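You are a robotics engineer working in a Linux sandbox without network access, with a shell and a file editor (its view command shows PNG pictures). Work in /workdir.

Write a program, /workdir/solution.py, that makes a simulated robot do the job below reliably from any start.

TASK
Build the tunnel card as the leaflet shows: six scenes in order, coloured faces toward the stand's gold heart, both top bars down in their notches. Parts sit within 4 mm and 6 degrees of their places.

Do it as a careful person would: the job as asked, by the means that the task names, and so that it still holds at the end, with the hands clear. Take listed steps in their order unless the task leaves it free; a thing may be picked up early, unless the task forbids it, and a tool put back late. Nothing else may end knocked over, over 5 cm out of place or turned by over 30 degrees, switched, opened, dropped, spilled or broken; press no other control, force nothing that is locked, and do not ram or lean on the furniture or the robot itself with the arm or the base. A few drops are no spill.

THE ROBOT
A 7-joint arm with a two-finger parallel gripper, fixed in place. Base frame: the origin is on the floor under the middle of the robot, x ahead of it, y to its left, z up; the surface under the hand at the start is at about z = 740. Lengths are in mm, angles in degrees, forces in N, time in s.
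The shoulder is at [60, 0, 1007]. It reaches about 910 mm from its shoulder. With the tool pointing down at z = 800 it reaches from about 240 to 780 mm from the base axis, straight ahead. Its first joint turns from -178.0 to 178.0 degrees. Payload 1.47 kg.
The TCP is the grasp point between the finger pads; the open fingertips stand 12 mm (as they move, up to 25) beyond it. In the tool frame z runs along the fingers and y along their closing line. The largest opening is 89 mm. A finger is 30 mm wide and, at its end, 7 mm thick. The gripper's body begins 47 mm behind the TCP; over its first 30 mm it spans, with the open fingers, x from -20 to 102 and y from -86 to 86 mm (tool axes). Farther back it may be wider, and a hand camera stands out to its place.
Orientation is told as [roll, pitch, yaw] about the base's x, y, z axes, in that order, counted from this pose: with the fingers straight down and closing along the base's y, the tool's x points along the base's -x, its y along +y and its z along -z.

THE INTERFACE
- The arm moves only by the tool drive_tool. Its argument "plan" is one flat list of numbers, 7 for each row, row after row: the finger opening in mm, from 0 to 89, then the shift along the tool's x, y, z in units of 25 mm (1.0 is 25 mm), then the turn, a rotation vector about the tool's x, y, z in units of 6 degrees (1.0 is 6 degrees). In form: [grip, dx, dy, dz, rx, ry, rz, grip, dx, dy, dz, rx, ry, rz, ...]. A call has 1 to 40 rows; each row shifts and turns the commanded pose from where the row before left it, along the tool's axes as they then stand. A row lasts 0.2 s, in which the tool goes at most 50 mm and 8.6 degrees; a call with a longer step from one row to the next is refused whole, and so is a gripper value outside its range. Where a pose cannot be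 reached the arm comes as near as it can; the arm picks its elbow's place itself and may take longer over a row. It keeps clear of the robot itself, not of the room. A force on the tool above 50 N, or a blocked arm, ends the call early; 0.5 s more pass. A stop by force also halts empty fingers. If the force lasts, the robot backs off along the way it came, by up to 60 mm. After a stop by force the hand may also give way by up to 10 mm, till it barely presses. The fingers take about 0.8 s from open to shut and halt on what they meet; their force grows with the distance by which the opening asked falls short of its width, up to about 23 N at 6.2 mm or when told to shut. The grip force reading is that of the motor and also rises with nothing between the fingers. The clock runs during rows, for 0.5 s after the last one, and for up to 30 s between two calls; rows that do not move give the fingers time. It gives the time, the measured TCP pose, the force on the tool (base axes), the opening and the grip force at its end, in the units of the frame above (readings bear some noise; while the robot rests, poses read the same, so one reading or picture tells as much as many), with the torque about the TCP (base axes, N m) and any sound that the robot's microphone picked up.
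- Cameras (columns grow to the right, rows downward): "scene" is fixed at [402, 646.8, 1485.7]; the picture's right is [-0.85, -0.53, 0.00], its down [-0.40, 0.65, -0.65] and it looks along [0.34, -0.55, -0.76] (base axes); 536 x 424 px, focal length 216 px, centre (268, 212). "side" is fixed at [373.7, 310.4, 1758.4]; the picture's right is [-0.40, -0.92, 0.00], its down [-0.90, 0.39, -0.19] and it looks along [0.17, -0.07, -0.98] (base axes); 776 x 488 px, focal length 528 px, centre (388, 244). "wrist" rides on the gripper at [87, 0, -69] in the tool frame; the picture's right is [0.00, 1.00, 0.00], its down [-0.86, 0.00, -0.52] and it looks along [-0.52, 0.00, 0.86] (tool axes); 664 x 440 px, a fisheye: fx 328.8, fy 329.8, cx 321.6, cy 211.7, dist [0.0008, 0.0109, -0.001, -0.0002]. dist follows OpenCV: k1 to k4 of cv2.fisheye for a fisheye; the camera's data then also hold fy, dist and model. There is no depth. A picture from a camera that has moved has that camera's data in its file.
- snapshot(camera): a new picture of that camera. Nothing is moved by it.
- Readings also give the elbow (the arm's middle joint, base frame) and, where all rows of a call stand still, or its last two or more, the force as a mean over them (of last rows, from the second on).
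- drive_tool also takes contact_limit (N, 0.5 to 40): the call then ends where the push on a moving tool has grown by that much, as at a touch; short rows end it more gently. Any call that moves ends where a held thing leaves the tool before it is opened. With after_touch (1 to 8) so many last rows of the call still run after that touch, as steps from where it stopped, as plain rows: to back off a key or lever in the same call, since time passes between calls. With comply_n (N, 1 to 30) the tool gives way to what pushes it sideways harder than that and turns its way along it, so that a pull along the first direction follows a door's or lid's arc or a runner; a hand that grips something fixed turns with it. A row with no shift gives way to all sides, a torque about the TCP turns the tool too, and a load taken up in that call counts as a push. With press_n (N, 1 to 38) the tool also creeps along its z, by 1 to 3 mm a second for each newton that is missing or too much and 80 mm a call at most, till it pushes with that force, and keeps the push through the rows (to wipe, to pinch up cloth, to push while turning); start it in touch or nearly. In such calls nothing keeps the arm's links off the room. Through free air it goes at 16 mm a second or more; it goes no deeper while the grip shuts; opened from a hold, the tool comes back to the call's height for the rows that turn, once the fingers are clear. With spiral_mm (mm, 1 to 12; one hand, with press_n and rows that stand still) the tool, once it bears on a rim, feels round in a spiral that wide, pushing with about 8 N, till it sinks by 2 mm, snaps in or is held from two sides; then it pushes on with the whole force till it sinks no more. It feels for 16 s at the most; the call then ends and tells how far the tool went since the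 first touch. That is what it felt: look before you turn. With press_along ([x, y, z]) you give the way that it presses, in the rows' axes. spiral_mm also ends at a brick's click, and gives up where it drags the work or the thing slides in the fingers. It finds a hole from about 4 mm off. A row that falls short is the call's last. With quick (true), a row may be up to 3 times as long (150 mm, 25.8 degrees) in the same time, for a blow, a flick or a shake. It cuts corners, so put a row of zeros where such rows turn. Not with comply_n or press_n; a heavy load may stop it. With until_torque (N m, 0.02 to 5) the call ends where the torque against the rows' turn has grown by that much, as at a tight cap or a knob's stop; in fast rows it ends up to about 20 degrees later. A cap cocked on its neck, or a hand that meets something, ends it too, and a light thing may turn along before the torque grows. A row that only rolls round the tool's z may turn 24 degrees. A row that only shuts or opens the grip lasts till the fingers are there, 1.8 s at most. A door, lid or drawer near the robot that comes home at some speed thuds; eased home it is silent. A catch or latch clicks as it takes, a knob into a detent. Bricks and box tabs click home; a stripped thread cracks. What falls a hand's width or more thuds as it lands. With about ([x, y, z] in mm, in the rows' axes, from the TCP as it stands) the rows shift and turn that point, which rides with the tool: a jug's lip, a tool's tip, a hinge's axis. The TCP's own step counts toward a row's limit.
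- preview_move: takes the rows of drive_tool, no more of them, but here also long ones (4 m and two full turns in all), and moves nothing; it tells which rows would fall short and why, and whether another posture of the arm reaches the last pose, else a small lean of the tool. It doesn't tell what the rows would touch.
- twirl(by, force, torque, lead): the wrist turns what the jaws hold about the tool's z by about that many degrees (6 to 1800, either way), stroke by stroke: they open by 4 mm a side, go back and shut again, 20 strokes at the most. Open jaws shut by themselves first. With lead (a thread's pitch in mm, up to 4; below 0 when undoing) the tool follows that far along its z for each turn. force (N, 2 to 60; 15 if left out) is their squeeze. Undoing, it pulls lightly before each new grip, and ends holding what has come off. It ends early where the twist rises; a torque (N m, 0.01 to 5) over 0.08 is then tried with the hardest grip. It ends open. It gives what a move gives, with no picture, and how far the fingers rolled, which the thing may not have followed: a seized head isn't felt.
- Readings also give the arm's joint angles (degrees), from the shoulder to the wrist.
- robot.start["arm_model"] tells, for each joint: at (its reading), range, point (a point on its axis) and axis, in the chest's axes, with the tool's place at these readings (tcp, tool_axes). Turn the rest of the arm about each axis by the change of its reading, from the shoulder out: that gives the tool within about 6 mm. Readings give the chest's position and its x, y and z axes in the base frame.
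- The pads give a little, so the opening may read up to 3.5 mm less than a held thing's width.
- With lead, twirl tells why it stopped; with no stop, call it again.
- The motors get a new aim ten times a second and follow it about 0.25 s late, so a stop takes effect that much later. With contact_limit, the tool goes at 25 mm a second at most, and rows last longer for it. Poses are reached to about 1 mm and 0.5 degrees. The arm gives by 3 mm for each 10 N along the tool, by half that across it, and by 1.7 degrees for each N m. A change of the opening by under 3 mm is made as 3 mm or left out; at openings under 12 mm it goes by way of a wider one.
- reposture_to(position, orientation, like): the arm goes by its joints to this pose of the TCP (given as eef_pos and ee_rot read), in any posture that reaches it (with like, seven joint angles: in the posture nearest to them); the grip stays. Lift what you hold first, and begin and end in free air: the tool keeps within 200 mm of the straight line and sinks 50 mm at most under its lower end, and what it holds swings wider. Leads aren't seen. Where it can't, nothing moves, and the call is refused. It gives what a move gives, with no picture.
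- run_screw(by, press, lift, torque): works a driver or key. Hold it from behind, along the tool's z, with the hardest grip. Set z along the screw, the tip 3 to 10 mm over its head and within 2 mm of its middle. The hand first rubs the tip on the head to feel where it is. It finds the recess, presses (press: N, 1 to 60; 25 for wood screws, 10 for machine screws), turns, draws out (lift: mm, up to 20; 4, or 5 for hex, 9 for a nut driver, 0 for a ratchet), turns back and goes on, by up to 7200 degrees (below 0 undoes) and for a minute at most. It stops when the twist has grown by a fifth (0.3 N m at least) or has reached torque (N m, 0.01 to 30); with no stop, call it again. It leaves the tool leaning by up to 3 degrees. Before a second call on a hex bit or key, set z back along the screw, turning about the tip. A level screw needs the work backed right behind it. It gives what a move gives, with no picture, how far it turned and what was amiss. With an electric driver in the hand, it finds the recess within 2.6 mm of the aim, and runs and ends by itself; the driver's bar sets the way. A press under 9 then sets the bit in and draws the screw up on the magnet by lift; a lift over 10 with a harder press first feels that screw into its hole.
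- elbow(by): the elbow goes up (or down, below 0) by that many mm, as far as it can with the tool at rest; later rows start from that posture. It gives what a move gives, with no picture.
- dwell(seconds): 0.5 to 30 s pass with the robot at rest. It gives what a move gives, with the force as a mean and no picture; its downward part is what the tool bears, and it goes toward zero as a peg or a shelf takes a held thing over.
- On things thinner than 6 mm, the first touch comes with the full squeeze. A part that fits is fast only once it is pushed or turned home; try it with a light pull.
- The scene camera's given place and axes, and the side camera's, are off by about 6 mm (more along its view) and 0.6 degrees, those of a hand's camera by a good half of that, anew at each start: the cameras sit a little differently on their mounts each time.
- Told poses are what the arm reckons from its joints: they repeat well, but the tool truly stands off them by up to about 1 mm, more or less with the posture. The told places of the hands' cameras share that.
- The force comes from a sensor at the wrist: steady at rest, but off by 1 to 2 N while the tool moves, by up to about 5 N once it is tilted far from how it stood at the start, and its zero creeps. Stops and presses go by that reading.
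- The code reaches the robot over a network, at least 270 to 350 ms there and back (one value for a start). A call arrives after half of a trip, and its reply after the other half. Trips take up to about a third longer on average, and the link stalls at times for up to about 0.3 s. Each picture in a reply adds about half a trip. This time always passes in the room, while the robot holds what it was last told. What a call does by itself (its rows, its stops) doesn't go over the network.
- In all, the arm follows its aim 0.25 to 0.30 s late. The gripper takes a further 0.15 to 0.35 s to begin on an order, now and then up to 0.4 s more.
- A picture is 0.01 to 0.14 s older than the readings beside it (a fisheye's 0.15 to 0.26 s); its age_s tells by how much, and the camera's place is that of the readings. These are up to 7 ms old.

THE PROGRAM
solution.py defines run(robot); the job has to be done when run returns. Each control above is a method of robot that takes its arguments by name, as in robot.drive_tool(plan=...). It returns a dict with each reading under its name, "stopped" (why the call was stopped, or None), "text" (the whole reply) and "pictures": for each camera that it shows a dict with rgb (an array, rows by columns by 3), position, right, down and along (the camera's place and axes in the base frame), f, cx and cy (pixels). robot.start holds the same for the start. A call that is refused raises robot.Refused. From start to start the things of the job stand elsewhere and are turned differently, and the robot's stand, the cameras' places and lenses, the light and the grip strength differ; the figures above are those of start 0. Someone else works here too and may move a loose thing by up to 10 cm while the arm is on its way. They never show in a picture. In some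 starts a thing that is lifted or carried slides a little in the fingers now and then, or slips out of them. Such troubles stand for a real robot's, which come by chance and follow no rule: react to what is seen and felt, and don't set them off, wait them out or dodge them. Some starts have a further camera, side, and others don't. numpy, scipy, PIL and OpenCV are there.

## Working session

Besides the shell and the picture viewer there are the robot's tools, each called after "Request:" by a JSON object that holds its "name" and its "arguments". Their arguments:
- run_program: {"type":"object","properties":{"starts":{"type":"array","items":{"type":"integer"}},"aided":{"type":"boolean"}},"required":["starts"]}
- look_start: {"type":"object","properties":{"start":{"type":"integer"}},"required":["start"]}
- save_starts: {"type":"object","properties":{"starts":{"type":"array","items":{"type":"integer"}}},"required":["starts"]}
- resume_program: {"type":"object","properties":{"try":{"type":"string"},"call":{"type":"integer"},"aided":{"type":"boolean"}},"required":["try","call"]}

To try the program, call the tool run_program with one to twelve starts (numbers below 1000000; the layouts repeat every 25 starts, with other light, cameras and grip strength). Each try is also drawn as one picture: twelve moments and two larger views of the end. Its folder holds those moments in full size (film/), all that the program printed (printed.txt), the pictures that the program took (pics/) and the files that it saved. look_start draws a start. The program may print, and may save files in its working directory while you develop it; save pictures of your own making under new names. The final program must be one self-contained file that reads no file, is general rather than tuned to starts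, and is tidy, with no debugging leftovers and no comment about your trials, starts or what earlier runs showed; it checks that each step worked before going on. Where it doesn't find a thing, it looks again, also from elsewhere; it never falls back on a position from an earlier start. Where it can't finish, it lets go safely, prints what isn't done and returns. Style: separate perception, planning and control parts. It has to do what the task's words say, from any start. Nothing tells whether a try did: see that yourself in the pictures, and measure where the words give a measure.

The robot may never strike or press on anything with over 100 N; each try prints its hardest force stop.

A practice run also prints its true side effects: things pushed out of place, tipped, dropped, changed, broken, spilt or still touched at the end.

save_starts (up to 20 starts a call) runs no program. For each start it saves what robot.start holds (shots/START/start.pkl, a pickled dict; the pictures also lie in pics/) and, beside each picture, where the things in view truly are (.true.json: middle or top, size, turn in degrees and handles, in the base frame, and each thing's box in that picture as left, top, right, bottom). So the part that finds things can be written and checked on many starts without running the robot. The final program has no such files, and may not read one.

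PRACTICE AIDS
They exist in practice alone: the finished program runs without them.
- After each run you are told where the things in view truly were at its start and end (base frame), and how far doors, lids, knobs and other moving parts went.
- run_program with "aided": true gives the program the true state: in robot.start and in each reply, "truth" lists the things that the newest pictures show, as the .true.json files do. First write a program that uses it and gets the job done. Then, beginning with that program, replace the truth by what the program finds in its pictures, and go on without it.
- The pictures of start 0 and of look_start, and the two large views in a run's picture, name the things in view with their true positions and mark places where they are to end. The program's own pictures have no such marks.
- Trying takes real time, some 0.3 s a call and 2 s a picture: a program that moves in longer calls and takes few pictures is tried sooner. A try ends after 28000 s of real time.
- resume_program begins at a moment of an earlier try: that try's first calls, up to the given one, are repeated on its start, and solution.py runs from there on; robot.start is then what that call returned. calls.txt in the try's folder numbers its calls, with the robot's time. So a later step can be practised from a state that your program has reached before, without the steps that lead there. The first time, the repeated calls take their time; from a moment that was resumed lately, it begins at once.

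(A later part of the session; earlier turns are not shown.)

```bash
cd /workdir && cat src/1_geometry.py src/2_kit.py
```

```text
"""Builds the tunnel card: six scenes into the stand's grooves, then two bars into their notches.

The file has five parts: geometry, the kit, perception, planning and control.
Lengths are in mm, angles in degrees, and a pose is a 4 x 4 matrix.
"""
import heapq
from collections import namedtuple
from contextlib import suppress
from functools import partial
from itertools import islice, product, takewhile

import cv2
import numpy as np
from numpy.linalg import inv, norm
from scipy.optimize import least_squares, linear_sum_assignment
from scipy.spatial.transform import Rotation

# ======================================================================================
# Geometry
# ======================================================================================

X, Y, Z = np.eye(3)


def frame(position=(0, 0, 0), axes=np.eye(3)):
    pose = np.eye(4)
    pose[:3, :3], pose[:3, 3] = axes, position
    return pose


def shift(x=0.0, y=0.0, z=0.0):
    return frame((x, y, z))


def turn(x=0.0, y=0.0, z=0.0):
    """The turn by a rotation vector."""
    return frame(axes=Rotation.from_rotvec((x, y, z), degrees=True).as_matrix())


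def motion(six):
    """The pose made of a shift and a rotation vector."""
    return shift(*six[:3]) @ turn(*six[3:])


def rotation_vector(axes):
    return Rotation.from_matrix(axes).as_rotvec(degrees=True)


def difference(a, b):
    """Distance and angle between two poses."""
    return norm(a[:3, 3] - b[:3, 3]), norm(rotation_vector(a[:3, :3].T @ b[:3, :3]))


def carry(pose, points):
    return np.asarray(points, float) @ pose[:3, :3].T + pose[:3, 3]


def unit(vectors):
    return vectors / (norm(vectors, axis=-1, keepdims=True) + 1e-12)


def angle_between(a, b):
    return np.degrees(np.arccos(np.clip(unit(a) @ unit(b), -1, 1)))


def bearing(vector):
    return np.degrees(np.arctan2(vector[1], vector[0]))


def raised(pose, height):
    return shift(z=height) @ pose


def halfway(a, b):
    return shift(*(b - a)[:3, 3] / 2) @ a @ turn(*rotation_vector(a[:3, :3].T @ b[:3, :3]) / 2)


def interpolate(start, goal, step, angle):
    """Evenly spaced poses after start, up to and including goal."""
    way = goal[:3, 3] - start[:3, 3]
    spin = rotation_vector(start[:3, :3].T @ goal[:3, :3])
    count = int(max(1, np.ceil(norm(way) / step), np.ceil(norm(spin) / angle)))
    return [shift(*way * part) @ start @ turn(*spin * part) for part in np.arange(1, count + 1) / count]


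class Boxes:
    """A shape made of oriented boxes."""

    def __init__(self, centre, axes, half):
        self.centre, self.axes, self.half = centre, axes, half

    @classmethod
    def spanning(cls, *spans):
        """From rows of (x0, x1, y0, y1, z0, z1)."""
        ends = np.array(spans, float).reshape(-1, 3, 2)
        return cls(ends.mean(2), np.tile(np.eye(3), (len(ends), 1, 1)), np.ptp(ends, axis=2) / 2)

    @classmethod
    def joined(cls, shapes):
        shapes = list(shapes) or [cls.spanning()]
        return cls(*(np.concatenate([getattr(shape, name) for shape in shapes])
                     for name in ("centre", "axes", "half")))

    def __add__(self, other):
        return Boxes.joined([self, other])

    def placed(self, pose):
        return Boxes(carry(pose, self.centre), pose[:3, :3] @ self.axes, self.half)

    def heights(self):
        """Lowest and highest z."""
        extent = (np.abs(self.axes[:, 2]) * self.half).sum(1)
        return (self.centre[:, 2] - extent).min(), (self.centre[:, 2] + extent).max()

    def gap(self, other):
        """Least distance to another shape, by separating axes; negative where they overlap."""
        offset = other.centre[None] - self.centre[:, None]
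        rough = np.abs(np.einsum("mnk,nkj->mnj", offset, other.axes)) - other.half
        rough = rough.max(2) - norm(self.half, axis=1)[:, None]
        i, j = np.nonzero(rough < 20)
        if not len(i):
            return 20.0
        mine, theirs = self.axes[i].transpose(0, 2, 1), other.axes[j].transpose(0, 2, 1)
        crossed = np.cross(mine[:, :, None], theirs[:, None]).reshape(-1, 9, 3)
        tests = unit(np.concatenate([mine, theirs, crossed + 1e-6 * mine[:, :1]], axis=1))
        apart = (np.abs(tests @ offset[i, j, :, None]) - np.abs(tests @ self.axes[i]) @ self.half[i, :, None]
                 - np.abs(tests @ other.axes[j]) @ other.half[j, :, None])
        return min(20.0, apart.max(1).min())

    def crossed(self, eye, points, margin=0.0, beyond=False):
        """Which lines of sight to these points (or on beyond them) meet the shape."""
        met = np.zeros(len(points), bool)
        for centre, axes, half in zip(self.centre, self.axes, self.half + margin):
            origin, ways = (eye - centre) @ axes, (points - eye) @ axes + 1e-9
            near, far = (-half - origin) / ways, (half - origin) / ways
            enters, leaves = np.minimum(near, far).max(1), np.maximum(near, far).min(1)
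            met |= (leaves > np.maximum(enters, 0)) & (beyond | (enters < 1))
        return met

    def edge_samples(self, spacing):
        """Points along all edges, and the edges' directions."""
        points, directions = [], []
        for centre, axes, half in zip(self.centre, self.axes, self.half):
            for k, a, b in product(range(3), (-1, 1), (-1, 1)):
                count = min(int((2 * half[k] - 4) // spacing) + 1, 45)
                if count > 0:
                    local = np.tile(np.roll([0, a, b], k) * half, (count, 1))
                    local[:, k] = ((np.arange(count) + 0.5) / count * 2 - 1) * (half[k] - 1)
                    points.append(centre + local @ axes.T)
                    directions.append(np.tile(axes[:, k], (count, 1)))
        return np.vstack(points), np.vstack(directions)


# ======================================================================================
# The kit and the hand
# ======================================================================================

TABLE_HEIGHT = 740.0
BOARD_THICKNESS = 9.0
BOARD_HALF = np.array([165.0, 380.0])
TABLE_FRONT = -190.0                      # along the board's x, which points away from the robot
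RAIL_HEIGHT = 16.0
RACKS = (-225.0, 225.0)                   # along the board's y
RACK_SLOTS = (-10.0, 35.0, 80.0)          # along the board's x
BAR_HOLDERS = ((-85.0, -88.0), (-85.0, 88.0))
BOARD_LABEL = Boxes.spanning((-164, -124, 247, 369, -1, 1))

STAND_FLOOR, STAND_WALL = 22.0, 52.0      # heights; the stand's x points away from its heart
GROOVE_PITCH = 22.0
HEART = np.array([-74.0, 0.0, 13.0])
NOTCH_OFFSET = 45.0
CARD_SIZE, BAR_SIZE = (144.0, 105.0, 2.0), (136.0, 32.0, 6.0)
BAR_ABOVE_CARDS = 13.0
WOOD = ("timber", "walnut")
LEAFLET_ORDER = (("sky", "navy"), ("mountain", "purple"), ("forest", "green"),
                 ("cottage", "red"), ("garden", "pink"), ("window", "yellow"))

# A plate's x runs along its long side, its y to its top edge, its z out of its coloured face.
FACING_FRONT = frame(axes=np.column_stack([-Y, Z, -X]))


class Body:
    """A rigid thing: its shape, the colours it shows and where it is believed to be."""

    def __init__(self, name, shape, colours, pose=None):
        self.name, self.shape, self.colours, self.pose = name, shape, colours, pose
        self.edges = shape.edge_samples(4.0)

    @property
    def boxes(self):
        return self.shape.placed(self.pose)

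    def colours_from(self, eye):
        """The colours it shows to an eye given in its own frame."""
        return self.colours

    def solid_points(self):
        """Points sure to be material."""
        return self.edges[0][::12]


class Plate(Body):
    """A scene card or a top bar, with its seat in the stand's frame."""

    def __init__(self, name, size, colours, seat):
        self.half = np.array(size) / 2
        super().__init__(name, Boxes.spanning(np.outer(self.half, (-1, 1))), colours)
        self.is_card = size == CARD_SIZE
        self.seat = seat
        self.seated = False       # put into its seat, so that it goes along with the stand
        self.verified = False     # and seen there
        if not self.is_card:
            # A bar's notches are flared, so that its lower edge is straight only at the teeth between them.
            x, y, _ = self.edges[0].T
            straight = (y > 0.5 - self.half[1]) | (np.abs(x - GROOVE_PITCH * np.round(x / GROOVE_PITCH)) < 3.5)
            self.edges = tuple(values[straight] for values in self.edges)

    def colours_from(self, eye):
        return self.colours + (("grey",) if self.is_card and eye[2] < 0 else ())

    def standing(self, place):
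        """Its pose upright on a place, facing that place's -x."""
        return place @ shift(z=self.half[1]) @ FACING_FRONT

    def solid_points(self):
        """Points sure to be material: a card's frame, or a bar's back."""
        w, h = self.half[:2]
        rows = (h - 11, h - 17, 4 - h, 14 - h) if self.is_card else (h - 3, h - 11, h - 18)
        points = [(u, v, 0) for u in np.linspace(3 - w, w - 3, 11) for v in rows]
        return np.array(points + [(u, v, 0) for u in (3 - w, w - 3) for v in np.linspace(3 - h, h - 3, 7)])

    def notch_points(self):
        """Points inside its notches."""
        if self.is_card:
            return np.array([(side * NOTCH_OFFSET + u, self.half[1] - v, 0)
                             for side, u, v in product((-1, 1), (-1.5, 0, 1.5), (2, 3.5, 5))])
        return np.array([((k - 2.5) * GROOVE_PITCH, v - self.half[1], 0) for k in range(6) for v in (1.5, 3)])


class Scene:
    """Everything on the table, as far as it is known."""

    def __init__(self):
        (depth, length), top = BOARD_HALF, -BOARD_THICKNESS
        wood = WOOD + ("grey",)
        self.board = Body("board", Boxes.spanning((-depth, depth, -length, length, top, 0)), ("teal",))
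        rails = [(-27.5, 97.5, y + side - 7, y + side + 7, 0, RAIL_HEIGHT) for y in RACKS for side in (-45, 45)]
        holders = [(x + a - 3, x + a + 3, y + b - 8, y + b + 8, 0, 12)
                   for (x, y), a, b in product(BAR_HOLDERS, (-6.3, 6.3), (-44, 44))]
        self.fixtures = Body("racks", Boxes.spanning(*rails, *holders), wood)
        self.stand = Body("stand", Boxes.spanning((-74, 74, -84, 84, 0, STAND_FLOOR),
                                                  (-74, 74, 66, 84, STAND_FLOOR, STAND_WALL),
                                                  (-74, 74, -84, -66, STAND_FLOOR, STAND_WALL)), wood)
        card_top = STAND_FLOOR + CARD_SIZE[1]
        self.cards = [Plate(name + " card", CARD_SIZE, (colour,),
                            shift((2.5 - k) * GROOVE_PITCH, 0, card_top - CARD_SIZE[1] / 2) @ FACING_FRONT)
                      for k, (name, colour) in enumerate(LEAFLET_ORDER)]
        self.bars = [Plate(name + " bar", BAR_SIZE, WOOD,
                           shift(0, side * NOTCH_OFFSET, card_top + BAR_ABOVE_CARDS - BAR_SIZE[1] / 2)
                           @ turn(z=90) @ FACING_FRONT)
                     for name, side in (("right", -1), ("left", 1))]
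        self.parts = self.cards + self.bars
        self.table = Boxes.spanning((TABLE_FRONT, 600, -900, 900, top - 40, top))
        # The hand stays in front of the leaflet, which leans back behind the board, and near the board's ends.
        leaflet = Boxes.spanning((0, 200, -320, 320, 0, 300)).placed(shift(depth + 22, 0, top) @ turn(y=19))
        self.bounds = leaflet + Boxes.spanning((-400, 600, -900, -length - 150, -50, 600),
                                               (-400, 600, length + 290, 900, -50, 600))

    @property
    def level(self):
        """Height of the board's top."""
        return self.board.pose[2, 3]

    def set_board(self, pose):
        self.board.pose = self.fixtures.pose = pose

    def slots(self):
        return [self.cards[0].standing(self.board.pose @ shift(x, y)) for x, y in product(RACK_SLOTS, RACKS)]

    def lay_out(self):
        """Assumes the kit as it comes: the bars in their holders, a card in each slot."""
        for card, slot in zip(self.cards, self.slots()):
            card.pose = slot
        for bar, holder in zip(self.bars, BAR_HOLDERS):
            bar.pose = bar.standing(self.board.pose @ shift(*holder))

    def set_stand(self, pose):
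        """Seated parts go along with the stand."""
        for part in self.parts:
            if part.seated:
                part.pose = pose @ inv(self.stand.pose) @ part.pose
        self.stand.pose = pose

    def things(self, without=()):
        """The boxes of all that stands on the board."""
        return Boxes.joined(body.boxes for body in [self.fixtures, self.stand] + self.parts
                            if body.pose is not None and body not in without)

    def obstacles(self, without=()):
        return self.things(without) + (self.board.shape + self.table + self.bounds).placed(self.board.pose)


TOOL_DOWN = frame(axes=np.diag([-1.0, 1.0, -1.0]))


def fingertip(opening):
    """How far the fingertips stand beyond the TCP: the fingers swing on links of 55 mm."""
    return np.sqrt(55.0 ** 2 - (opening / 2 - 8.2) ** 2) - 29.7


def finger_shape(opening):
    """Pads, ribs and links of both fingers in the tool frame."""
    # Half width; from and to outward of the pad's face; from and to along z from the tip.
    pieces = ((16, 0, 6.5, -42, 0), (8, 6.5, 13.5, -45, -10), (19, 3, 20, -100, -39),
              (8, 20, 33, -70, -51), (8, 33, 52, -110, -58))
    face, tip = opening / 2, fingertip(opening)
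    return Boxes.spanning(*[(-width, width, side * (face + a), side * (face + b), tip + c, tip + d)
                            for width, a, b, c, d in pieces for side in (-1, 1)])


def between_fingers(opening):
    return Boxes.spanning((-16, 16, -opening / 2, opening / 2, fingertip(opening) - 42, fingertip(opening)))


GRIPPER_BODY = Boxes.spanning((-38, 38, -54, 54, -150, -47))
CAMERA_AND_WRIST = Boxes.spanning((38, 104, -26, 26, -110, -47), (-52, 52, -52, 52, -280, -150))


def hand_shape(opening):
    return finger_shape(opening) + GRIPPER_BODY + CAMERA_AND_WRIST
```

```bash
cd /workdir && cat src/4_planning.py
```

```text
# ======================================================================================
# Planning
# ======================================================================================

# The tool in the part's frame once it is held, and as the fingers shut; their opening before that,
# and the width between them after.
Grip = namedtuple("Grip", "in_part at_pick opening width depth")

# How a part is lowered into a place: from which height down to which, how deep the place is,
# and the offsets along and across the part that are tried when it meets the rim.
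Fitting = namedtuple("Fitting", "hover stop depth offsets")
GROOVE = Fitting(44, -6, 30, ((0, 0), (2.5, 0), (-2.5, 0), (0, 1.5), (0, -1.5), (5, 0), (-5, 0), (0, 0)))
NOTCHES = Fitting(42, 10, 19, ((0, 0), (2, 0), (-2, 0), (0, 1.3), (0, -1.3), (0, 0)))
SLOT = Fitting(40, -10, RAIL_HEIGHT, ((0, 0), (0, 1.2), (0, -1.2), (0, 2.4), (0, -2.4), (0, 0)))
SURFACE = Fitting(25, -8, np.inf, ((0, 0),))

Place = namedtuple("Place", "pose fitting")
Transfer = namedtuple("Transfer", "grip pick place")

FROM_TOP = frame(axes=np.column_stack([X, Z, -Y]))
RELEASE_PLAY = 11.0
STEEPEST_LEAN = 62.0
REGRIP_COST = 45.0


def tool_at(position, heading, lean=(0, 0)):
    """A tool pose with the camera on the heading's side, its back leaning by these angles toward x and y."""
    return shift(*position) @ turn(-lean[1], lean[0]) @ turn(z=heading + 180) @ TOOL_DOWN


def stance(pose):
    """Position, heading and lean of a tool pose, with the heading that the wrist can turn to."""
    lean = -unit(pose[:2, 2]) * leaning(pose)
    twist = bearing(pose[:3, 0] @ turn(-lean[1], lean[0])[:3, :3]) - bearing(pose[:3, 3])
    return np.r_[pose[:3, 3], bearing(pose[:3, 3]) + (twist + 180) % 360 - 180, lean]


def leaning(pose):
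    return angle_between(pose[:3, 2], -Z)


def twisting(pose):
    return abs(stance(pose)[3] - bearing(pose[:3, 3]))


def backed_off(pose, distance):
    return pose @ shift(z=-distance)


def is_upright(pose):
    """Whether a plate in this pose stands on one of its edges."""
    return abs(pose[2, 2]) < 0.15


def straightened(part):
    """The pose that a part takes in upright fingers, if it stands almost upright; else its pose as it is."""
    lean = np.degrees(np.arctan2(part.pose[2, 2], part.pose[2, 1]))
    if abs(lean) > 5 or part.pose[2, 1] < 0.9:
        return part.pose
    return part.pose @ shift(y=-part.half[1]) @ turn(x=lean) @ shift(y=part.half[1])


def pinch(part, edge, along, slant, depth, side, pitch, play):
    """A grip on both faces, entering over an edge; with a pitch, one finger scoops under that edge."""
    thickness, tip = 2 * part.half[2], fingertip(2 * part.half[2])
    entry = turn(z=90 * edge) @ shift(along, part.half[(edge + 1) % 2]) @ turn(z=slant) @ FROM_TOP
    opening = depth * np.tan(np.radians(abs(pitch))) + thickness / np.cos(np.radians(pitch)) + 2 * play
    at_pick = entry @ shift(z=depth / 2) @ turn(x=pitch) @ shift(z=depth / 2 - tip)
    return Grip(entry @ shift(z=depth - tip) @ turn(z=side), at_pick @ turn(z=side), max(opening, 13), thickness, depth)


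def clasp(bar, face, along, roll, side, play):
    """A grip on the long edges of a bar that lies on its face."""
    width, depth = 2 * bar.half[1], 2 * bar.half[2] - 1.2
    entry = shift(along) @ turn(x=face) @ shift(z=depth - bar.half[2])
    back = shift(z=-fingertip(width)) @ turn(z=side)
    return Grip(entry @ back, entry @ turn(x=roll) @ back, width + 2 * play, width, depth)


def grip_options(part, pose):
    """Every grip worth a thought for a part in this pose, as its cost and a function that makes it."""
    depths = (34, 30, 26, 22, 14, 9) if part.is_card else (22, 16, 11)
    for edge, slant, pitch in product(range(4), (0, -15, 15, -30, 30, -37, 37, -45, 45), range(-45, 46, 15)):
        lean = leaning(pose @ pinch(part, edge, 0, slant, 10, 0, pitch, 0).at_pick)
        # An upright part is held by its slot, and would not turn into scooping fingers.
        if lean > STEEPEST_LEAN or (pitch and is_upright(pose)):
            continue
        length, inward = part.half[edge % 2], np.sin(np.radians(slant))
        for share, depth, side, (play, tight) in product(
                (0, -0.2, 0.2, -0.36, 0.36, -0.6, 0.6, -0.85, 0.85, -1, 1), depths, (0, 180),
                ((9, 0), (5.5, 8)) if pitch == 0 else ((3.5, 0), (2, 8))):
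            middle = abs(share * length + 0.7 * depth * inward)
            if middle < length - 4 and (pitch == 0 or depth <= 22):
                cost = depths[0] - depth + 0.8 * abs(pitch) + 0.5 * middle + 0.1 * (abs(slant) + lean) + tight
                yield cost, partial(pinch, part, edge, share * length, slant, depth, side, pitch, play)
    if not part.is_card:
        for face, along, roll, side, (play, tight) in product(
                (0, 180), (0, -22, 22, -44, 44), (0, -10, 10), (0, 180), ((7, 0), (3, 8))):
            # Fingers that close on a slope would rise over the bar's lower edge.
            if abs((pose @ turn(x=face + roll))[2, 1]) < 0.2:
                yield 0.15 * abs(along) + 0.5 * abs(roll) + tight, partial(clasp, part, face, along, roll, side, play)


def is_scoop(grip):
    return difference(grip.in_part, grip.at_pick)[1] > 1


def is_clasp(grip):
    return grip.width == BAR_SIZE[1]


def suits_seat(grip):
    """Whether a grip is deep, square and from the top, so that the part can go straight to its seat."""
    return grip.depth >= 22 and not is_scoop(grip) and grip.in_part[1, 2] < -0.6


class Kinematics:
    """The arm's chain of joints."""

    def __init__(self, start):
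        model, chest = start["arm_model"], frame(start["chest position"], np.transpose(start["chest axes"]))
        self.points, self.axes = carry(chest, model["point"]), unit(np.array(model["axis"]) @ chest[:3, :3].T)
        self.angles = np.array(model["at"])
        self.tool = chest @ frame(model["tcp"], np.transpose(model["tool_axes"]))

    def tool_pose(self, angles):
        pose = np.eye(4)
        for point, axis, angle in zip(self.points, self.axes, angles - self.angles):
            pose = pose @ shift(*point) @ turn(*axis * angle) @ shift(*-point)
        return pose @ self.tool

    def elbow_up(self, pose):
        """The joint angles for a tool pose with no twist in the upper arm."""
        def errors(six):
            error = inv(pose) @ self.tool_pose(np.insert(six, 2, 0))
            return np.r_[error[:3, 3], 5 * rotation_vector(error[:3, :3])]

        side = bearing(pose[:3, 3])
        return np.insert(least_squares(errors, [side, 0, 110, 0, 70, side - stance(pose)[3]]).x, 2, 0)


class Planner:
    """Finds views and routes that are in reach and clear of the scene."""

    def __init__(self, scene, kinematics):
        self.scene = scene
        self.shoulder, elbow, wrist = kinematics.points[[1, 3, 5]]
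        self.arm_length = norm(elbow - self.shoulder) + norm(wrist - elbow)
        hand = carry(inv(kinematics.tool), wrist)
        self.hand_length, self.wrist_offset = -hand[2], norm(hand[:2])

    def in_reach(self, *poses):
        for pose in poses:
            way = backed_off(pose, self.hand_length)[:3, 3] - self.shoulder
            stretch = np.hypot(way @ pose[:3, 2], norm(way @ pose[:3, :2]) - self.wrist_offset)
            if stretch > self.arm_length - 5 or norm(way[:2]) < 230 or twisting(pose) > 160:
                return False
        return True

    def above_all(self, pose, load, gap):
        """The pose, raised as far as needed for the load to pass over everything."""
        return raised(pose, max(0, self.scene.things().heights()[1] + gap - load.placed(pose).heights()[0]))

    def route(self, start, goal, load):
        """Poses from above the start to above the goal, with as much headroom as the reach allows."""
        level = [tool_at(v[:3], v[3], v[4:]) for v in np.linspace(stance(start), stance(goal), 6)]
        for gap in (30, 22, 15):
            poses = [self.above_all(pose, load, gap) for pose in level]
            if self.in_reach(*poses):
                break
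        return poses

    def viewpoint(self, spot, heading, lean, distance, load):
        """A pose that points the hand at a spot, leaning as asked or as the reach requires; None if there is none."""
        inward, obstacles = unit((self.shoulder - spot)[:2]), self.scene.obstacles()
        for extra, farther in product(sorted(range(-42, 49, 6), key=abs), (0, 30, 60)):
            pose = backed_off(tool_at(spot, heading, lean + extra * inward), distance + farther)
            way_in = interpolate(self.above_all(pose, load, 15), pose, 40, 90)
            if self.in_reach(self.above_all(pose, load, 15), pose) \
                    and min(load.placed(step).gap(obstacles) for step in way_in) >= 15:
                return pose
        return None


def seats(scene, part):
    """Its places in the stand; a bar fits either way round."""
    seat = scene.stand.pose @ part.seat
    return [Place(seat, GROOVE)] if part.is_card else [Place(seat @ turn(y=way), NOTCHES) for way in (0, 180)]


def regrips_needed(pose):
    """How often a plate in this pose has to be put down and taken anew before it can go to its seat."""
    return round(angle_between(pose[:3, 1], Z) / 90) if abs(pose[2, 2]) < 0.2 else 2.5


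def rests(scene, part, clasped):
    """Free places to put a part down, in order to take it anew."""
    board = scene.board.pose
    if part.is_card:
        places = [Place(board @ shift(x, y, part.half[(quarters + 1) % 2]) @ turn(z=way) @ FACING_FRONT
                        @ turn(z=90 * quarters), SLOT)
                  for quarters, way, x, y in product(range(4), (0, 180), RACK_SLOTS, RACKS)]
    elif clasped:
        places = [Place(board @ shift(RACK_SLOTS[1], y, RAIL_HEIGHT + part.half[2]) @ turn(z=90) @ turn(y=way), SURFACE)
                  for way, y in product((0, 180), RACKS)]
    else:
        # A bar held upside down is put down aslant, so that it comes to lie on its face.
        upsets = (np.eye(4), turn(z=180) @ turn(x=35), turn(z=180) @ turn(x=-35))
        places = [Place(part.standing(board @ shift(-90, y) @ turn(z=way)) @ upset, SURFACE)
                  for upset, way, y in product(upsets, (0, 180), (-290, -225, 225, 290))]
    others = scene.things([part, scene.fixtures])
    return [place for place in places if part.shape.placed(place.pose).gap(others) > 12]


class TransferPlanner:
    """Finds grips and places that bring one part into its seat, or nearer to that."""

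    def __init__(self, planner, part, ignoring=(), away_from=None):
        """With away_from, the part is only to be put out of the way of that other one."""
        self.planner, self.part, scene = planner, part, planner.scene
        self.obstacles = scene.obstacles([part, *ignoring])
        self.seats = seats(scene, part) if away_from is None else []
        self.rests = {clasped: [place for place in rests(scene, part, clasped)
                                if away_from is None or norm((place.pose - away_from.pose)[:2, 3]) > 200]
                      for clasped in (False, True)}

    def can_let_go(self, grip, place, start):
        goal = place.pose @ grip.in_part
        lowest, hand = raised(goal, max(place.fitting.stop, 0)), hand_shape(grip.width + RELEASE_PLAY)
        return (self.planner.in_reach(lowest) and hand.placed(lowest).gap(self.obstacles) > 0
                and self.planner.in_reach(*self.planner.route(start, goal, hand + self.part.shape.placed(inv(grip.in_part)))))

    def best_place(self, grip, start, origin=None):
        """The best place for the part in this grip, as (cost, place); without an origin, only rests count."""
        options = [(0, place) for place in self.seats if origin is not None and suits_seat(grip)]
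        for place in self.rests[is_clasp(grip)]:
            regrips = regrips_needed(place.pose)
            cost = REGRIP_COST * (1 + regrips) + (5 if place.pose[:2, 2] @ place.pose[:2, 3] > 1 else 0)
            if origin is not None and regrips >= regrips_needed(origin):
                # Where the part gets no nearer to its seat, it should at least offer other grips.
                distance, angle = difference(place.pose, origin)
                cost += np.inf if distance < 25 else (3 if distance < 150 and angle < 20 else 2) * REGRIP_COST
            options.append((cost, place))
        options = [(cost + 0.02 * norm((place.pose - start)[:2, 3]) + 0.03 * twisting(place.pose @ grip.in_part), place)
                   for cost, place in options if cost < np.inf and leaning(place.pose @ grip.in_part) <= 50]
        return next((option for option in sorted(options, key=lambda option: option[0])
                     if self.can_let_go(grip, option[1], start)), None)

    def room_to_pick(self, pose, grip):
        """The hand's clearance on its way to a grip and up again; negative if that is barred or out of reach."""
        planner, pick, hand = self.planner, pose @ grip.at_pick, hand_shape(grip.opening)
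        before = backed_off(pick, grip.depth + 12)
        if leaning(pick) > STEEPEST_LEAN or (hand + between_fingers(grip.opening)).placed(pick).gap(self.obstacles) < 0:
            return -1
        entry, part = planner.above_all(before, hand, 15), self.part.shape.placed(pose)
        way_in = [pick, backed_off(pick, grip.depth / 2), before] + interpolate(before, entry, 30, 90)
        way_out = interpolate(pick, planner.above_all(pick, hand, 0), 30, 90)
        if not planner.in_reach(pick, before, entry) or any(hand.placed(step).gap(part) < 1.5 for step in way_in):
            return -1
        return min(hand.placed(step).gap(self.obstacles) for step in way_in + way_out)

    def transfers(self, pose):
        """The transfers from this pose, the best first; each is worked out only when it may be the next."""
        queue = [(cost, order, how) for order, (cost, how) in enumerate(grip_options(self.part, pose))]
        heapq.heapify(queue)
        while queue:
            cost, order, item = heapq.heappop(queue)
            if isinstance(item, Transfer):
                yield item
            elif not isinstance(item, Grip):
                grip = item()
                heapq.heappush(queue, (cost + (0 if suits_seat(grip) else REGRIP_COST), order, grip))
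            else:
                pick, room = pose @ item.at_pick, self.room_to_pick(pose, item)
                best = self.best_place(item, pick, pose) if room > 0 else None
                if best is not None:
                    cost += best[0] - (0 if suits_seat(item) else REGRIP_COST) + 0.03 * twisting(pick) + 4 * max(0, 4 - room)
                    heapq.heappush(queue, (cost, order, Transfer(item, pick, best[1])))


def unhooking(scene, part):
    """The shifts that free a fallen card whose corner pokes through another card, or the other way round."""
    def room(way):
        moved = part.shape.placed(shift(*way) @ part.pose)
        return sum(min(moved.gap(body.boxes), 3) for body in cards + [scene.fixtures, scene.stand])

    cards, way = [card for card in scene.cards if card is not part and card.pose is not None], np.zeros(3)
    if part.is_card and any(part.boxes.gap(card.boxes) < -3 for card in cards):
        steps = [5 * unit(np.array(step, float)) for step in product((0, -1, 1), (0, -1, 1), (0, 1))]
        for _ in range(12):
            way = max((way + step for step in steps), key=room)
    return [way] if way.any() else []


def tipping(scene, part, transfer):
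    """The shifts that let a scooped card tip up about its far edge, so that this edge drags nothing along."""
    grip, pick, obstacles = transfer.grip, transfer.pick, scene.obstacles([part])
    inward = grip.in_part[:3, 2]
    lever = inward * (np.abs(inward) @ part.half - inward @ grip.in_part[:3, 3] - fingertip(grip.width))
    ways = [(part.pose - pose)[:3, :3] @ lever for pose in interpolate(part.pose, pick @ inv(grip.in_part), 500, 12)]
    is_free = all(hand_shape(grip.opening).placed(shift(*way) @ pick).gap(obstacles) > 0 for way in ways)
    return ways if is_scoop(grip) and part.is_card and ways[0][2] > 0 and is_free else []


def find_blocker(planner, part):
    """A waiting part that keeps the hand from this one; None if no such part is to blame."""
    near = [other for other in planner.scene.parts if other is not part and other.pose is not None
            and not other.seated and norm((other.pose - part.pose)[:2, 3]) < 250]
    transfer = next(TransferPlanner(planner, part, near).transfers(part.pose), None) if near else None
    if transfer is None:
        return None
    return next((other for other in near if TransferPlanner(planner, part, set(near) - {other})
                 .room_to_pick(part.pose, transfer.grip) <= 0), None)


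def sliding_way(planner, part):
    """Shifts that take a fallen part round the things: a card till it juts over the table's edge, a bar into the open."""
    scene, cell = planner.scene, 15.0
    board = scene.board.pose
    start = carry(inv(board), part.pose[:3, 3])
    on_board = (np.abs(start[:2]) < BOARD_HALF).all()
    lying = shift(*part.pose[:2, 3], scene.level + (4 if on_board else -5)) @ turn(z=bearing(part.pose[:3, 0]))
    others = scene.things([part]) if on_board else scene.things([part]) + scene.board.boxes
    front = (-BOARD_HALF[0] if on_board else TABLE_FRONT) + 10
    limits = BOARD_HALF - 10 if on_board else BOARD_HALF + 200

    def shifted(node):
        return board[:3, :3] @ (max(start[0] + cell * node[0], front) - start[0], cell * node[1], 0)

    def is_goal(node, room):
        if not part.is_card:
            return room >= 20
        rim = part.pose[:3, 3] + shifted(node) - 50 * board[:3, 0]
        return start[0] + cell * node[0] <= front and room > 2 and planner.in_reach(
            backed_off(tool_at(rim, bearing(rim) + 90, -50 * board[:2, 0]), 60))

    queue, done = [(0.0, [(0, 0)])], set()
    while queue:
        cost, nodes = heapq.heappop(queue)
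        node = nodes[-1]
        if node in done:
            continue
        done.add(node)
        room = part.shape.placed(shift(*shifted(node)) @ lying).gap(others)
        if norm(shifted(node)) > 12 and is_goal(node, room):
            return [shifted(node) for node in nodes]
        for step in product((-1, 0, 1), repeat=2):
            ahead = (node[0] + step[0], node[1] + step[1])
            x, y = start[:2] + cell * np.array(ahead)
            if front - cell < x < max(limits[0], start[0] + 1) and abs(y) < max(limits[1], abs(start[1]) + 1):
                heapq.heappush(queue, (cost + norm(step) * (1 + 0.3 * max(0, 8 - room)), nodes + [ahead]))
    return []


def touch_points(part, way):
    """Where fingertips can slide a fallen part this way: just behind it, or pressed on it. With cost and depth."""
    w, h, top = part.half * (1, 1, np.sign(part.pose[2, 2]))
    for angle, gap in product((0, -14, 14), (10, 20)):
        back = (-carry(turn(z=angle), unit(way)) @ part.pose[:3, :3])[:2]
        rim = 1 / np.abs(back / (w, h)).max()
        yield carry(part.pose, (*back * (rim + gap), top)), 0.5 * (gap + abs(angle)), 3.0
    for spot in [*product(np.linspace(-0.8, 0.8, 5) * w, (10 - h, h - 10)), (7 - w, 0), (w - 7, 0)]:
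        point = carry(part.pose, (*spot, top))
        yield point, 50 + 0.3 * norm(np.cross(point - part.pose[:3, 3], unit(way))), -4.0


def drags(planner, part):
    """Ways to slide a fallen part with the shut fingertips, as lists of tool poses, the best first."""
    def is_free(pose):
        return planner.in_reach(pose) and hand.placed(raised(pose, 1)).gap(obstacles) > 1

    scene, hand, way = planner.scene, hand_shape(0), sliding_way(planner, part)[:16]
    if is_upright(part.pose) or not way:
        return
    obstacles, options = scene.obstacles([part]), []
    tips = [(x, y, fingertip(0)) for x in (-16, 16) for y in (-6.5, 6.5)]
    leans = [(0, 0)] + [size * turn(z=angle)[:2, 0] for size in (20, 35, 48) for angle in range(0, 360, 45)]
    for (point, cost, depth), lean, heading in product(touch_points(part, way[:6][-1]), leans, range(-90, 180, 45)):
        ends = carry(tool_at((0, 0, 0), heading, lean), tips)
        press = tool_at(point - ends[ends[:, 2] < ends[:, 2].min() + 1.5].mean(0), heading, lean)
        overhang = 20 - BOARD_HALF[0] - carry(inv(scene.board.pose), point + way[-1])[0]
        options.append((cost + norm(lean) + 0.1 * twisting(press) + 10 * max(0, overhang), depth, press))
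    for least in (len(way), min(5, len(way)), 2):
        for _, depth, press in sorted(options, key=lambda option: option[0]):
            above = planner.above_all(press, hand, 15)
            if hand.placed(raised(press, -depth)).gap(part.boxes) > 1.5 and all(map(is_free, interpolate(press, above, 30, 90))):
                poses = list(takewhile(is_free, (shift(*step) @ press for step in way)))
                if len(poses) >= least:
                    yield poses
```

```bash
cd /workdir && sed -n 1,300p src/5_control.py
```

```text
# ======================================================================================
# Control
# ======================================================================================

MOST_STEPS, MOST_PUT_BACKS, MOST_DEAD_ENDS = 36, 6, 3        # for one part
SHUT = 0.8                                # fingers that are closer than this hold nothing


class Setback(Exception):
    """A step did not work, and the scene has to be looked at again."""


class Arm:
    """The arm with its gripper and its hand camera."""

    def __init__(self, robot):
        self.robot, self.kinematics, self.mount = robot, Kinematics(robot.start), np.eye(4)
        self._read(robot.start)
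        self.aim, self.opening = self.pose, self.width
        self.tool_in_camera = inv(Picture(robot.start["pictures"]["wrist"]).told) @ self.pose

    def _read(self, reply):
        tilt = Rotation.from_euler("xyz", reply["ee_rot"], degrees=True).as_matrix()
        self.pose = frame(reply["eef_pos"], tilt) @ TOOL_DOWN
        self.width, self.joints = reply["gripper_width"], reply["joint angles"]

    def _rows(self, poses):
        steps = [inv(before) @ pose for before, pose in zip([self.aim] + poses, poses)]
        return [float(value) for step in steps
                for value in (self.opening, *step[:3, 3] / 25, *rotation_vector(step[:3, :3]) / 6)]

    def _path(self, waypoints, step, angle):
        return [pose for start, goal in zip([self.aim, *waypoints], waypoints)
                for pose in interpolate(start, goal, step, angle)]

    def _drive(self, poses, **options):
        for first in range(0, len(poses), 40):
            rows = poses[first:first + 40]
            reply = self.robot.drive_tool(plan=self._rows(rows), **options)
            self._read(reply)
            self.aim = self.pose if reply["stopped"] else rows[-1]
            if reply["stopped"]:
                return reply["stopped"]
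        return None

    def move(self, *waypoints, step=30.0, **options):
        """Goes through the waypoints by steps of this length, and tells why it stopped early, if it did."""
        stop = self._drive(self._path(waypoints, step, min(7.0, step)) + [waypoints[-1]], **options)
        distance, angle = difference(self.pose, self.aim)
        if distance > 6 or angle > 4:
            self.aim = self.pose
            return "the arm fell short"
        # The next move makes up for half of the error: all of it would feed the joints' friction back as noise.
        self.aim = halfway(self.aim, self.pose)
        return stop

    def reaches(self, *waypoints):
        return "would fall short" not in self.robot.preview_move(plan=self._rows(self._path(waypoints, 500, 90)))

    def settle(self, goal):
        """Creeps up on a pose close by."""
        for _ in range(4):
            distance, angle = difference(self.pose, goal)
            if (distance < 0.7 and angle < 0.35) or self.move(goal, step=5):
                break

    def set_opening(self, opening):
        if opening != self.opening:
            self.opening = opening
            self._drive([self.aim])

    def rest(self, seconds):
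        self._read(self.robot.dwell(seconds=seconds))

    def reposture(self, pose):
        """Goes to a pose by the joints, elbow up."""
        angles = Rotation.from_matrix((pose @ TOOL_DOWN)[:3, :3]).as_euler("xyz", degrees=True)
        self._read(self.robot.reposture_to(position=pose[:3, 3].tolist(), orientation=angles.tolist(),
                                           like=self.kinematics.elbow_up(pose).tolist()))
        self.aim = self.pose

    def is_twisted(self):
        """Whether the elbow has swung out into the room, or the wrist has turned over, on the way."""
        return abs(self.joints[2]) > 22 or abs(self.joints[4]) > 110

    def picture(self):
        """A picture taken at rest; the tool's pose is read from it, so that the two match."""
        self.rest(0.5)
        shot = self.robot.snapshot(camera="wrist")["pictures"]["wrist"]
        picture = Picture(shot, self.mount, (finger_shape(self.width) + GRIPPER_BODY).placed(self.pose))
        self.pose = picture.told @ self.tool_in_camera
        return picture


class Hand:
    """Moves the tool among the things, with or without a part in its fingers."""

    def __init__(self, arm, planner):
        self.arm, self.planner = arm, planner
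        self.part = None          # the part that is held
        self.hold = None          # its pose in the tool frame
        self.grip = None

    def load(self):
        shape = hand_shape(self.arm.width)
        return shape if self.part is None else shape + self.part.shape.placed(self.hold)

    def picture(self):
        """A picture in which what is held counts as part of the hand; it also shows how a bar hangs by now."""
        picture = self.arm.picture()
        if self.part is not None:
            if not self.part.is_card and suits_seat(self.grip):
                self.hold = inv(self.arm.pose) @ fit_held_bar(picture, self.part, self.arm.pose @ self.hold)
            picture.hand += self.part.shape.placed(self.arm.pose @ self.hold)
        return picture

    def check_hold(self, stop=None):
        """Tells whether the part has moved in the fingers, and raises a setback if it is gone."""
        if self.part is not None and (self.arm.width < SHUT or "left the tool" in (stop or "")):
            self.arm.rest(1.5)
            if self.arm.width < SHUT:
                self.part = None
                raise Setback("it slipped out of the fingers")
            return True
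        return False

    def feel(self, *waypoints, step=2.0, **options):
        """Goes on until a touch, and tells whether there was one."""
        options = options or {"contact_limit": 7}
        stop = self.arm.move(*waypoints, step=step, **options)
        if self.check_hold(stop):
            return self.feel(*waypoints[-1:], step=step, **options)
        return stop is not None

    def move(self, *waypoints, step=25.0, **options):
        stop = self.arm.move(*waypoints, step=step, **options)
        if self.check_hold(stop):
            raise Setback("it moved in the fingers")
        if stop:
            raise Setback("the hand was held up on its way")

    def untwist(self):
        """Lets a twisted arm find its plain posture again, well above the things and with an empty hand."""
        if self.part is None and self.arm.is_twisted():
            heights = (self.planner.above_all(self.arm.aim, self.load(), gap) for gap in (70, 50, 30, 15))
            free = next((pose for pose in heights if self.planner.in_reach(pose)), None)
            if free is not None:
                self.arm.move(free, step=25)
                with suppress(self.arm.robot.Refused):
                    self.arm.reposture(free)

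    def route_to(self, goal):
        """The way up and over everything to above a pose; None if the arm cannot follow it."""
        self.untwist()
        route = self.planner.route(self.arm.aim, goal, self.load())
        return route if self.arm.reaches(*route, goal) else None

    def travel(self, goal, route=None):
        route = route or self.route_to(goal)
        if route is None:
            raise Setback("the way is out of reach")
        if difference(self.arm.aim, route[0])[0] > 1:
            self.move(route[0])
        self.move(*route[1:])
        if difference(route[-1], goal)[0] > 1:
            self.untwist()
            self.move(goal, step=5, contact_limit=8)

    def look(self, spot, heading, lean, distance):
        """A picture of a spot in a list, which is empty if no such view can be reached."""
        view = self.planner.viewpoint(spot, heading, np.array(lean, float), distance, self.load())
        route = None if view is None else self.route_to(view)
        if route is None:
            return []
        self.travel(view, route)
        return [self.picture()]

    def grasp(self, part, transfer):
        grip, pick = transfer.grip, transfer.pick
        before = backed_off(pick, grip.depth + 12)
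        self.arm.set_opening(grip.opening)
        self.travel(before)
        self.arm.settle(before)
        if not is_clasp(grip):
            self.feel(pick, step=4)
        elif self.feel(backed_off(pick, 4), backed_off(pick, -2.5), contact_limit=3):
            # The fingertips have found what the bar lies on; they come forward as they shut.
            self.move(backed_off(self.arm.aim, fingertip(grip.width) - fingertip(grip.opening) + 0.3), step=3)
        short = carry(inv(self.arm.pose), pick[:3, 3])
        if short[2] > 0.4 * grip.depth:
            self.move(before, step=8)
            raise Setback("the fingers met something before they were round it")
        self.arm.set_opening(0)
        self.arm.rest(0.5)
        too_wide = self.arm.width > grip.width + (1.0 if part.is_card else 2.5) and not is_scoop(grip)
        if too_wide or self.arm.width < max(SHUT, grip.width - 3):
            self.withdraw(grip.opening, grip.depth + 12)
            raise Setback("the fingers did not get hold of it alone")
        self.part, self.grip, self.hold = part, grip, shift(short[0], 0, short[2]) @ inv(grip.in_part)

    def lift(self, way_out):
        """Draws the part out gently, first by these shifts and then upward, and raises it over everything."""
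        if way_out:
            self.feel(*[shift(*way) @ self.arm.aim for way in way_out], step=4)
        top = self.planner.above_all(self.arm.aim, self.load(), 15)
        self.move(raised(self.arm.aim, 25), step=8)
        self.move(max(top, self.arm.aim, key=lambda pose: pose[2, 3]), step=20)
        if abs(self.arm.width - self.grip.width) > 3:
            raise Setback("it sits askew in the fingers")

    def slide(self, poses):
        """Sets the shut fingertips down at the first pose, and draws them along the others, pressing on what they met."""
        self.arm.set_opening(0)
        self.travel(raised(poses[0], 20))
        touched = self.feel(raised(poses[0], -10), contact_limit=3)
        options = dict(press_n=5, press_along=(-poses[0][2, :3]).tolist()) if touched else dict(contact_limit=5)
        self.feel(*[raised(pose, (self.arm.aim - poses[0])[2, 3]) for pose in poses], step=6, **options)
        self.move(raised(self.arm.aim, 25), step=8)

    def withdraw(self, opening, distance):
        self.arm.set_opening(opening)
        self.arm.rest(0.5)
        self.move(backed_off(self.arm.aim, distance), step=8)

    def let_go(self):
        part, self.part = self.part, None
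        part.pose = self.arm.pose @ self.hold
        self.withdraw(self.grip.width + RELEASE_PLAY, self.grip.depth + 20)


class Builder:
    """Does the job step by step, and checks each step."""

    def __init__(self, robot):
        self.robot, self.scene, self.arm = robot, Scene(), Arm(robot)
        self.planner = Planner(self.scene, self.arm.kinematics)
        self.hand = Hand(self.arm, self.planner)
        self.corner_offset = None     # how the held card's corner showed when it was gripped
        self.search_pictures = []     # those of the last search
        self.failed = []              # tool poses that were tried on a fallen part
        self.put_backs = 0            # how often the part in work was put back after a slide
        self.dead_ends = 0            # and how often no way to go on with it was found

    # ---- Looking

    def find_board(self):
        pictures = [Picture(shot) for shot in self.robot.start["pictures"].values()]
        for direction in (30, 0, 60, -30):
            if find_board(pictures)[0] <= 25:
                break
            self.arm.reposture(turn(z=direction) @ tool_at((420, 0, 1150), 130))
            pictures += [self.hand.picture(), Picture(self.robot.snapshot(camera="scene")["pictures"]["scene"])]
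        error, pose = find_board(pictures)
        if error > 60:
            raise Setback("the board with the kit is not seen")
        self.scene.set_board(pose)

    def overview(self, *offsets):
        """Pictures from high up, at these offsets along the board."""
        pictures = []
        for offset in offsets:
            spot = carry(self.scene.board.pose, (20, offset, 20))
            pictures += self.hand.look(spot, bearing(spot) + 125, -15 * self.scene.board.pose[:2, 0], 320)
        return pictures

    def views_of_stand(self):
        stand = self.scene.stand.pose
        return [picture for heading, lean in ((90, (0, 0)), (90, (0, -28)), (0, (-28, 0)), (0, (0, 0)), (-90, (0, 0)))
                for picture in self.hand.look(carry(stand, (0, 0, 20)), bearing(stand[:3, 3]) + heading, lean, 160)]

    def survey(self):
        """Finds the board, the stand and the cards, and calibrates the hand camera on them."""
        scene = self.scene
        self.find_board()
        scene.lay_out()
        scene.stand.pose = scene.board.pose
        self.arm.reposture(tool_at(carry(scene.board.pose, (-60, 0, 330)), bearing(scene.board.pose[:3, 3]) + 125))
        self.arm.set_opening(0)
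        wide = self.overview(0, -200, 200)
        fit = search_stand(scene, wide)
        if fit is None:
            raise Setback("the stand is not seen")
        scene.set_stand(fit.pose)
        close = self.views_of_stand()
        self.arm.mount = calibrate(scene, wide + close)
        fits = [track_stand(scene, [picture], scene.stand.pose) for picture in close + wide[:1]]
        if not all(is_sound(fit) and difference(fit.pose, scene.stand.pose)[0] < 1.5 for fit in fits):
            raise Setback("the views of the stand do not agree")
        if not shows_heart(scene, wide + close, scene.stand.pose):
            scene.set_stand(scene.stand.pose @ turn(z=180))
            if not shows_heart(scene, wide + close, scene.stand.pose):
                raise Setback("the stand's heart is not seen")
        scene.lay_out()
        identify_cards(scene, wide)

    def find_stand(self):
        if not any(update_stand(self.scene, self.overview(offset)) for offset in (0, -120, 120)):
            raise Setback("the stand is not seen")

    def confirm(self, part):
```

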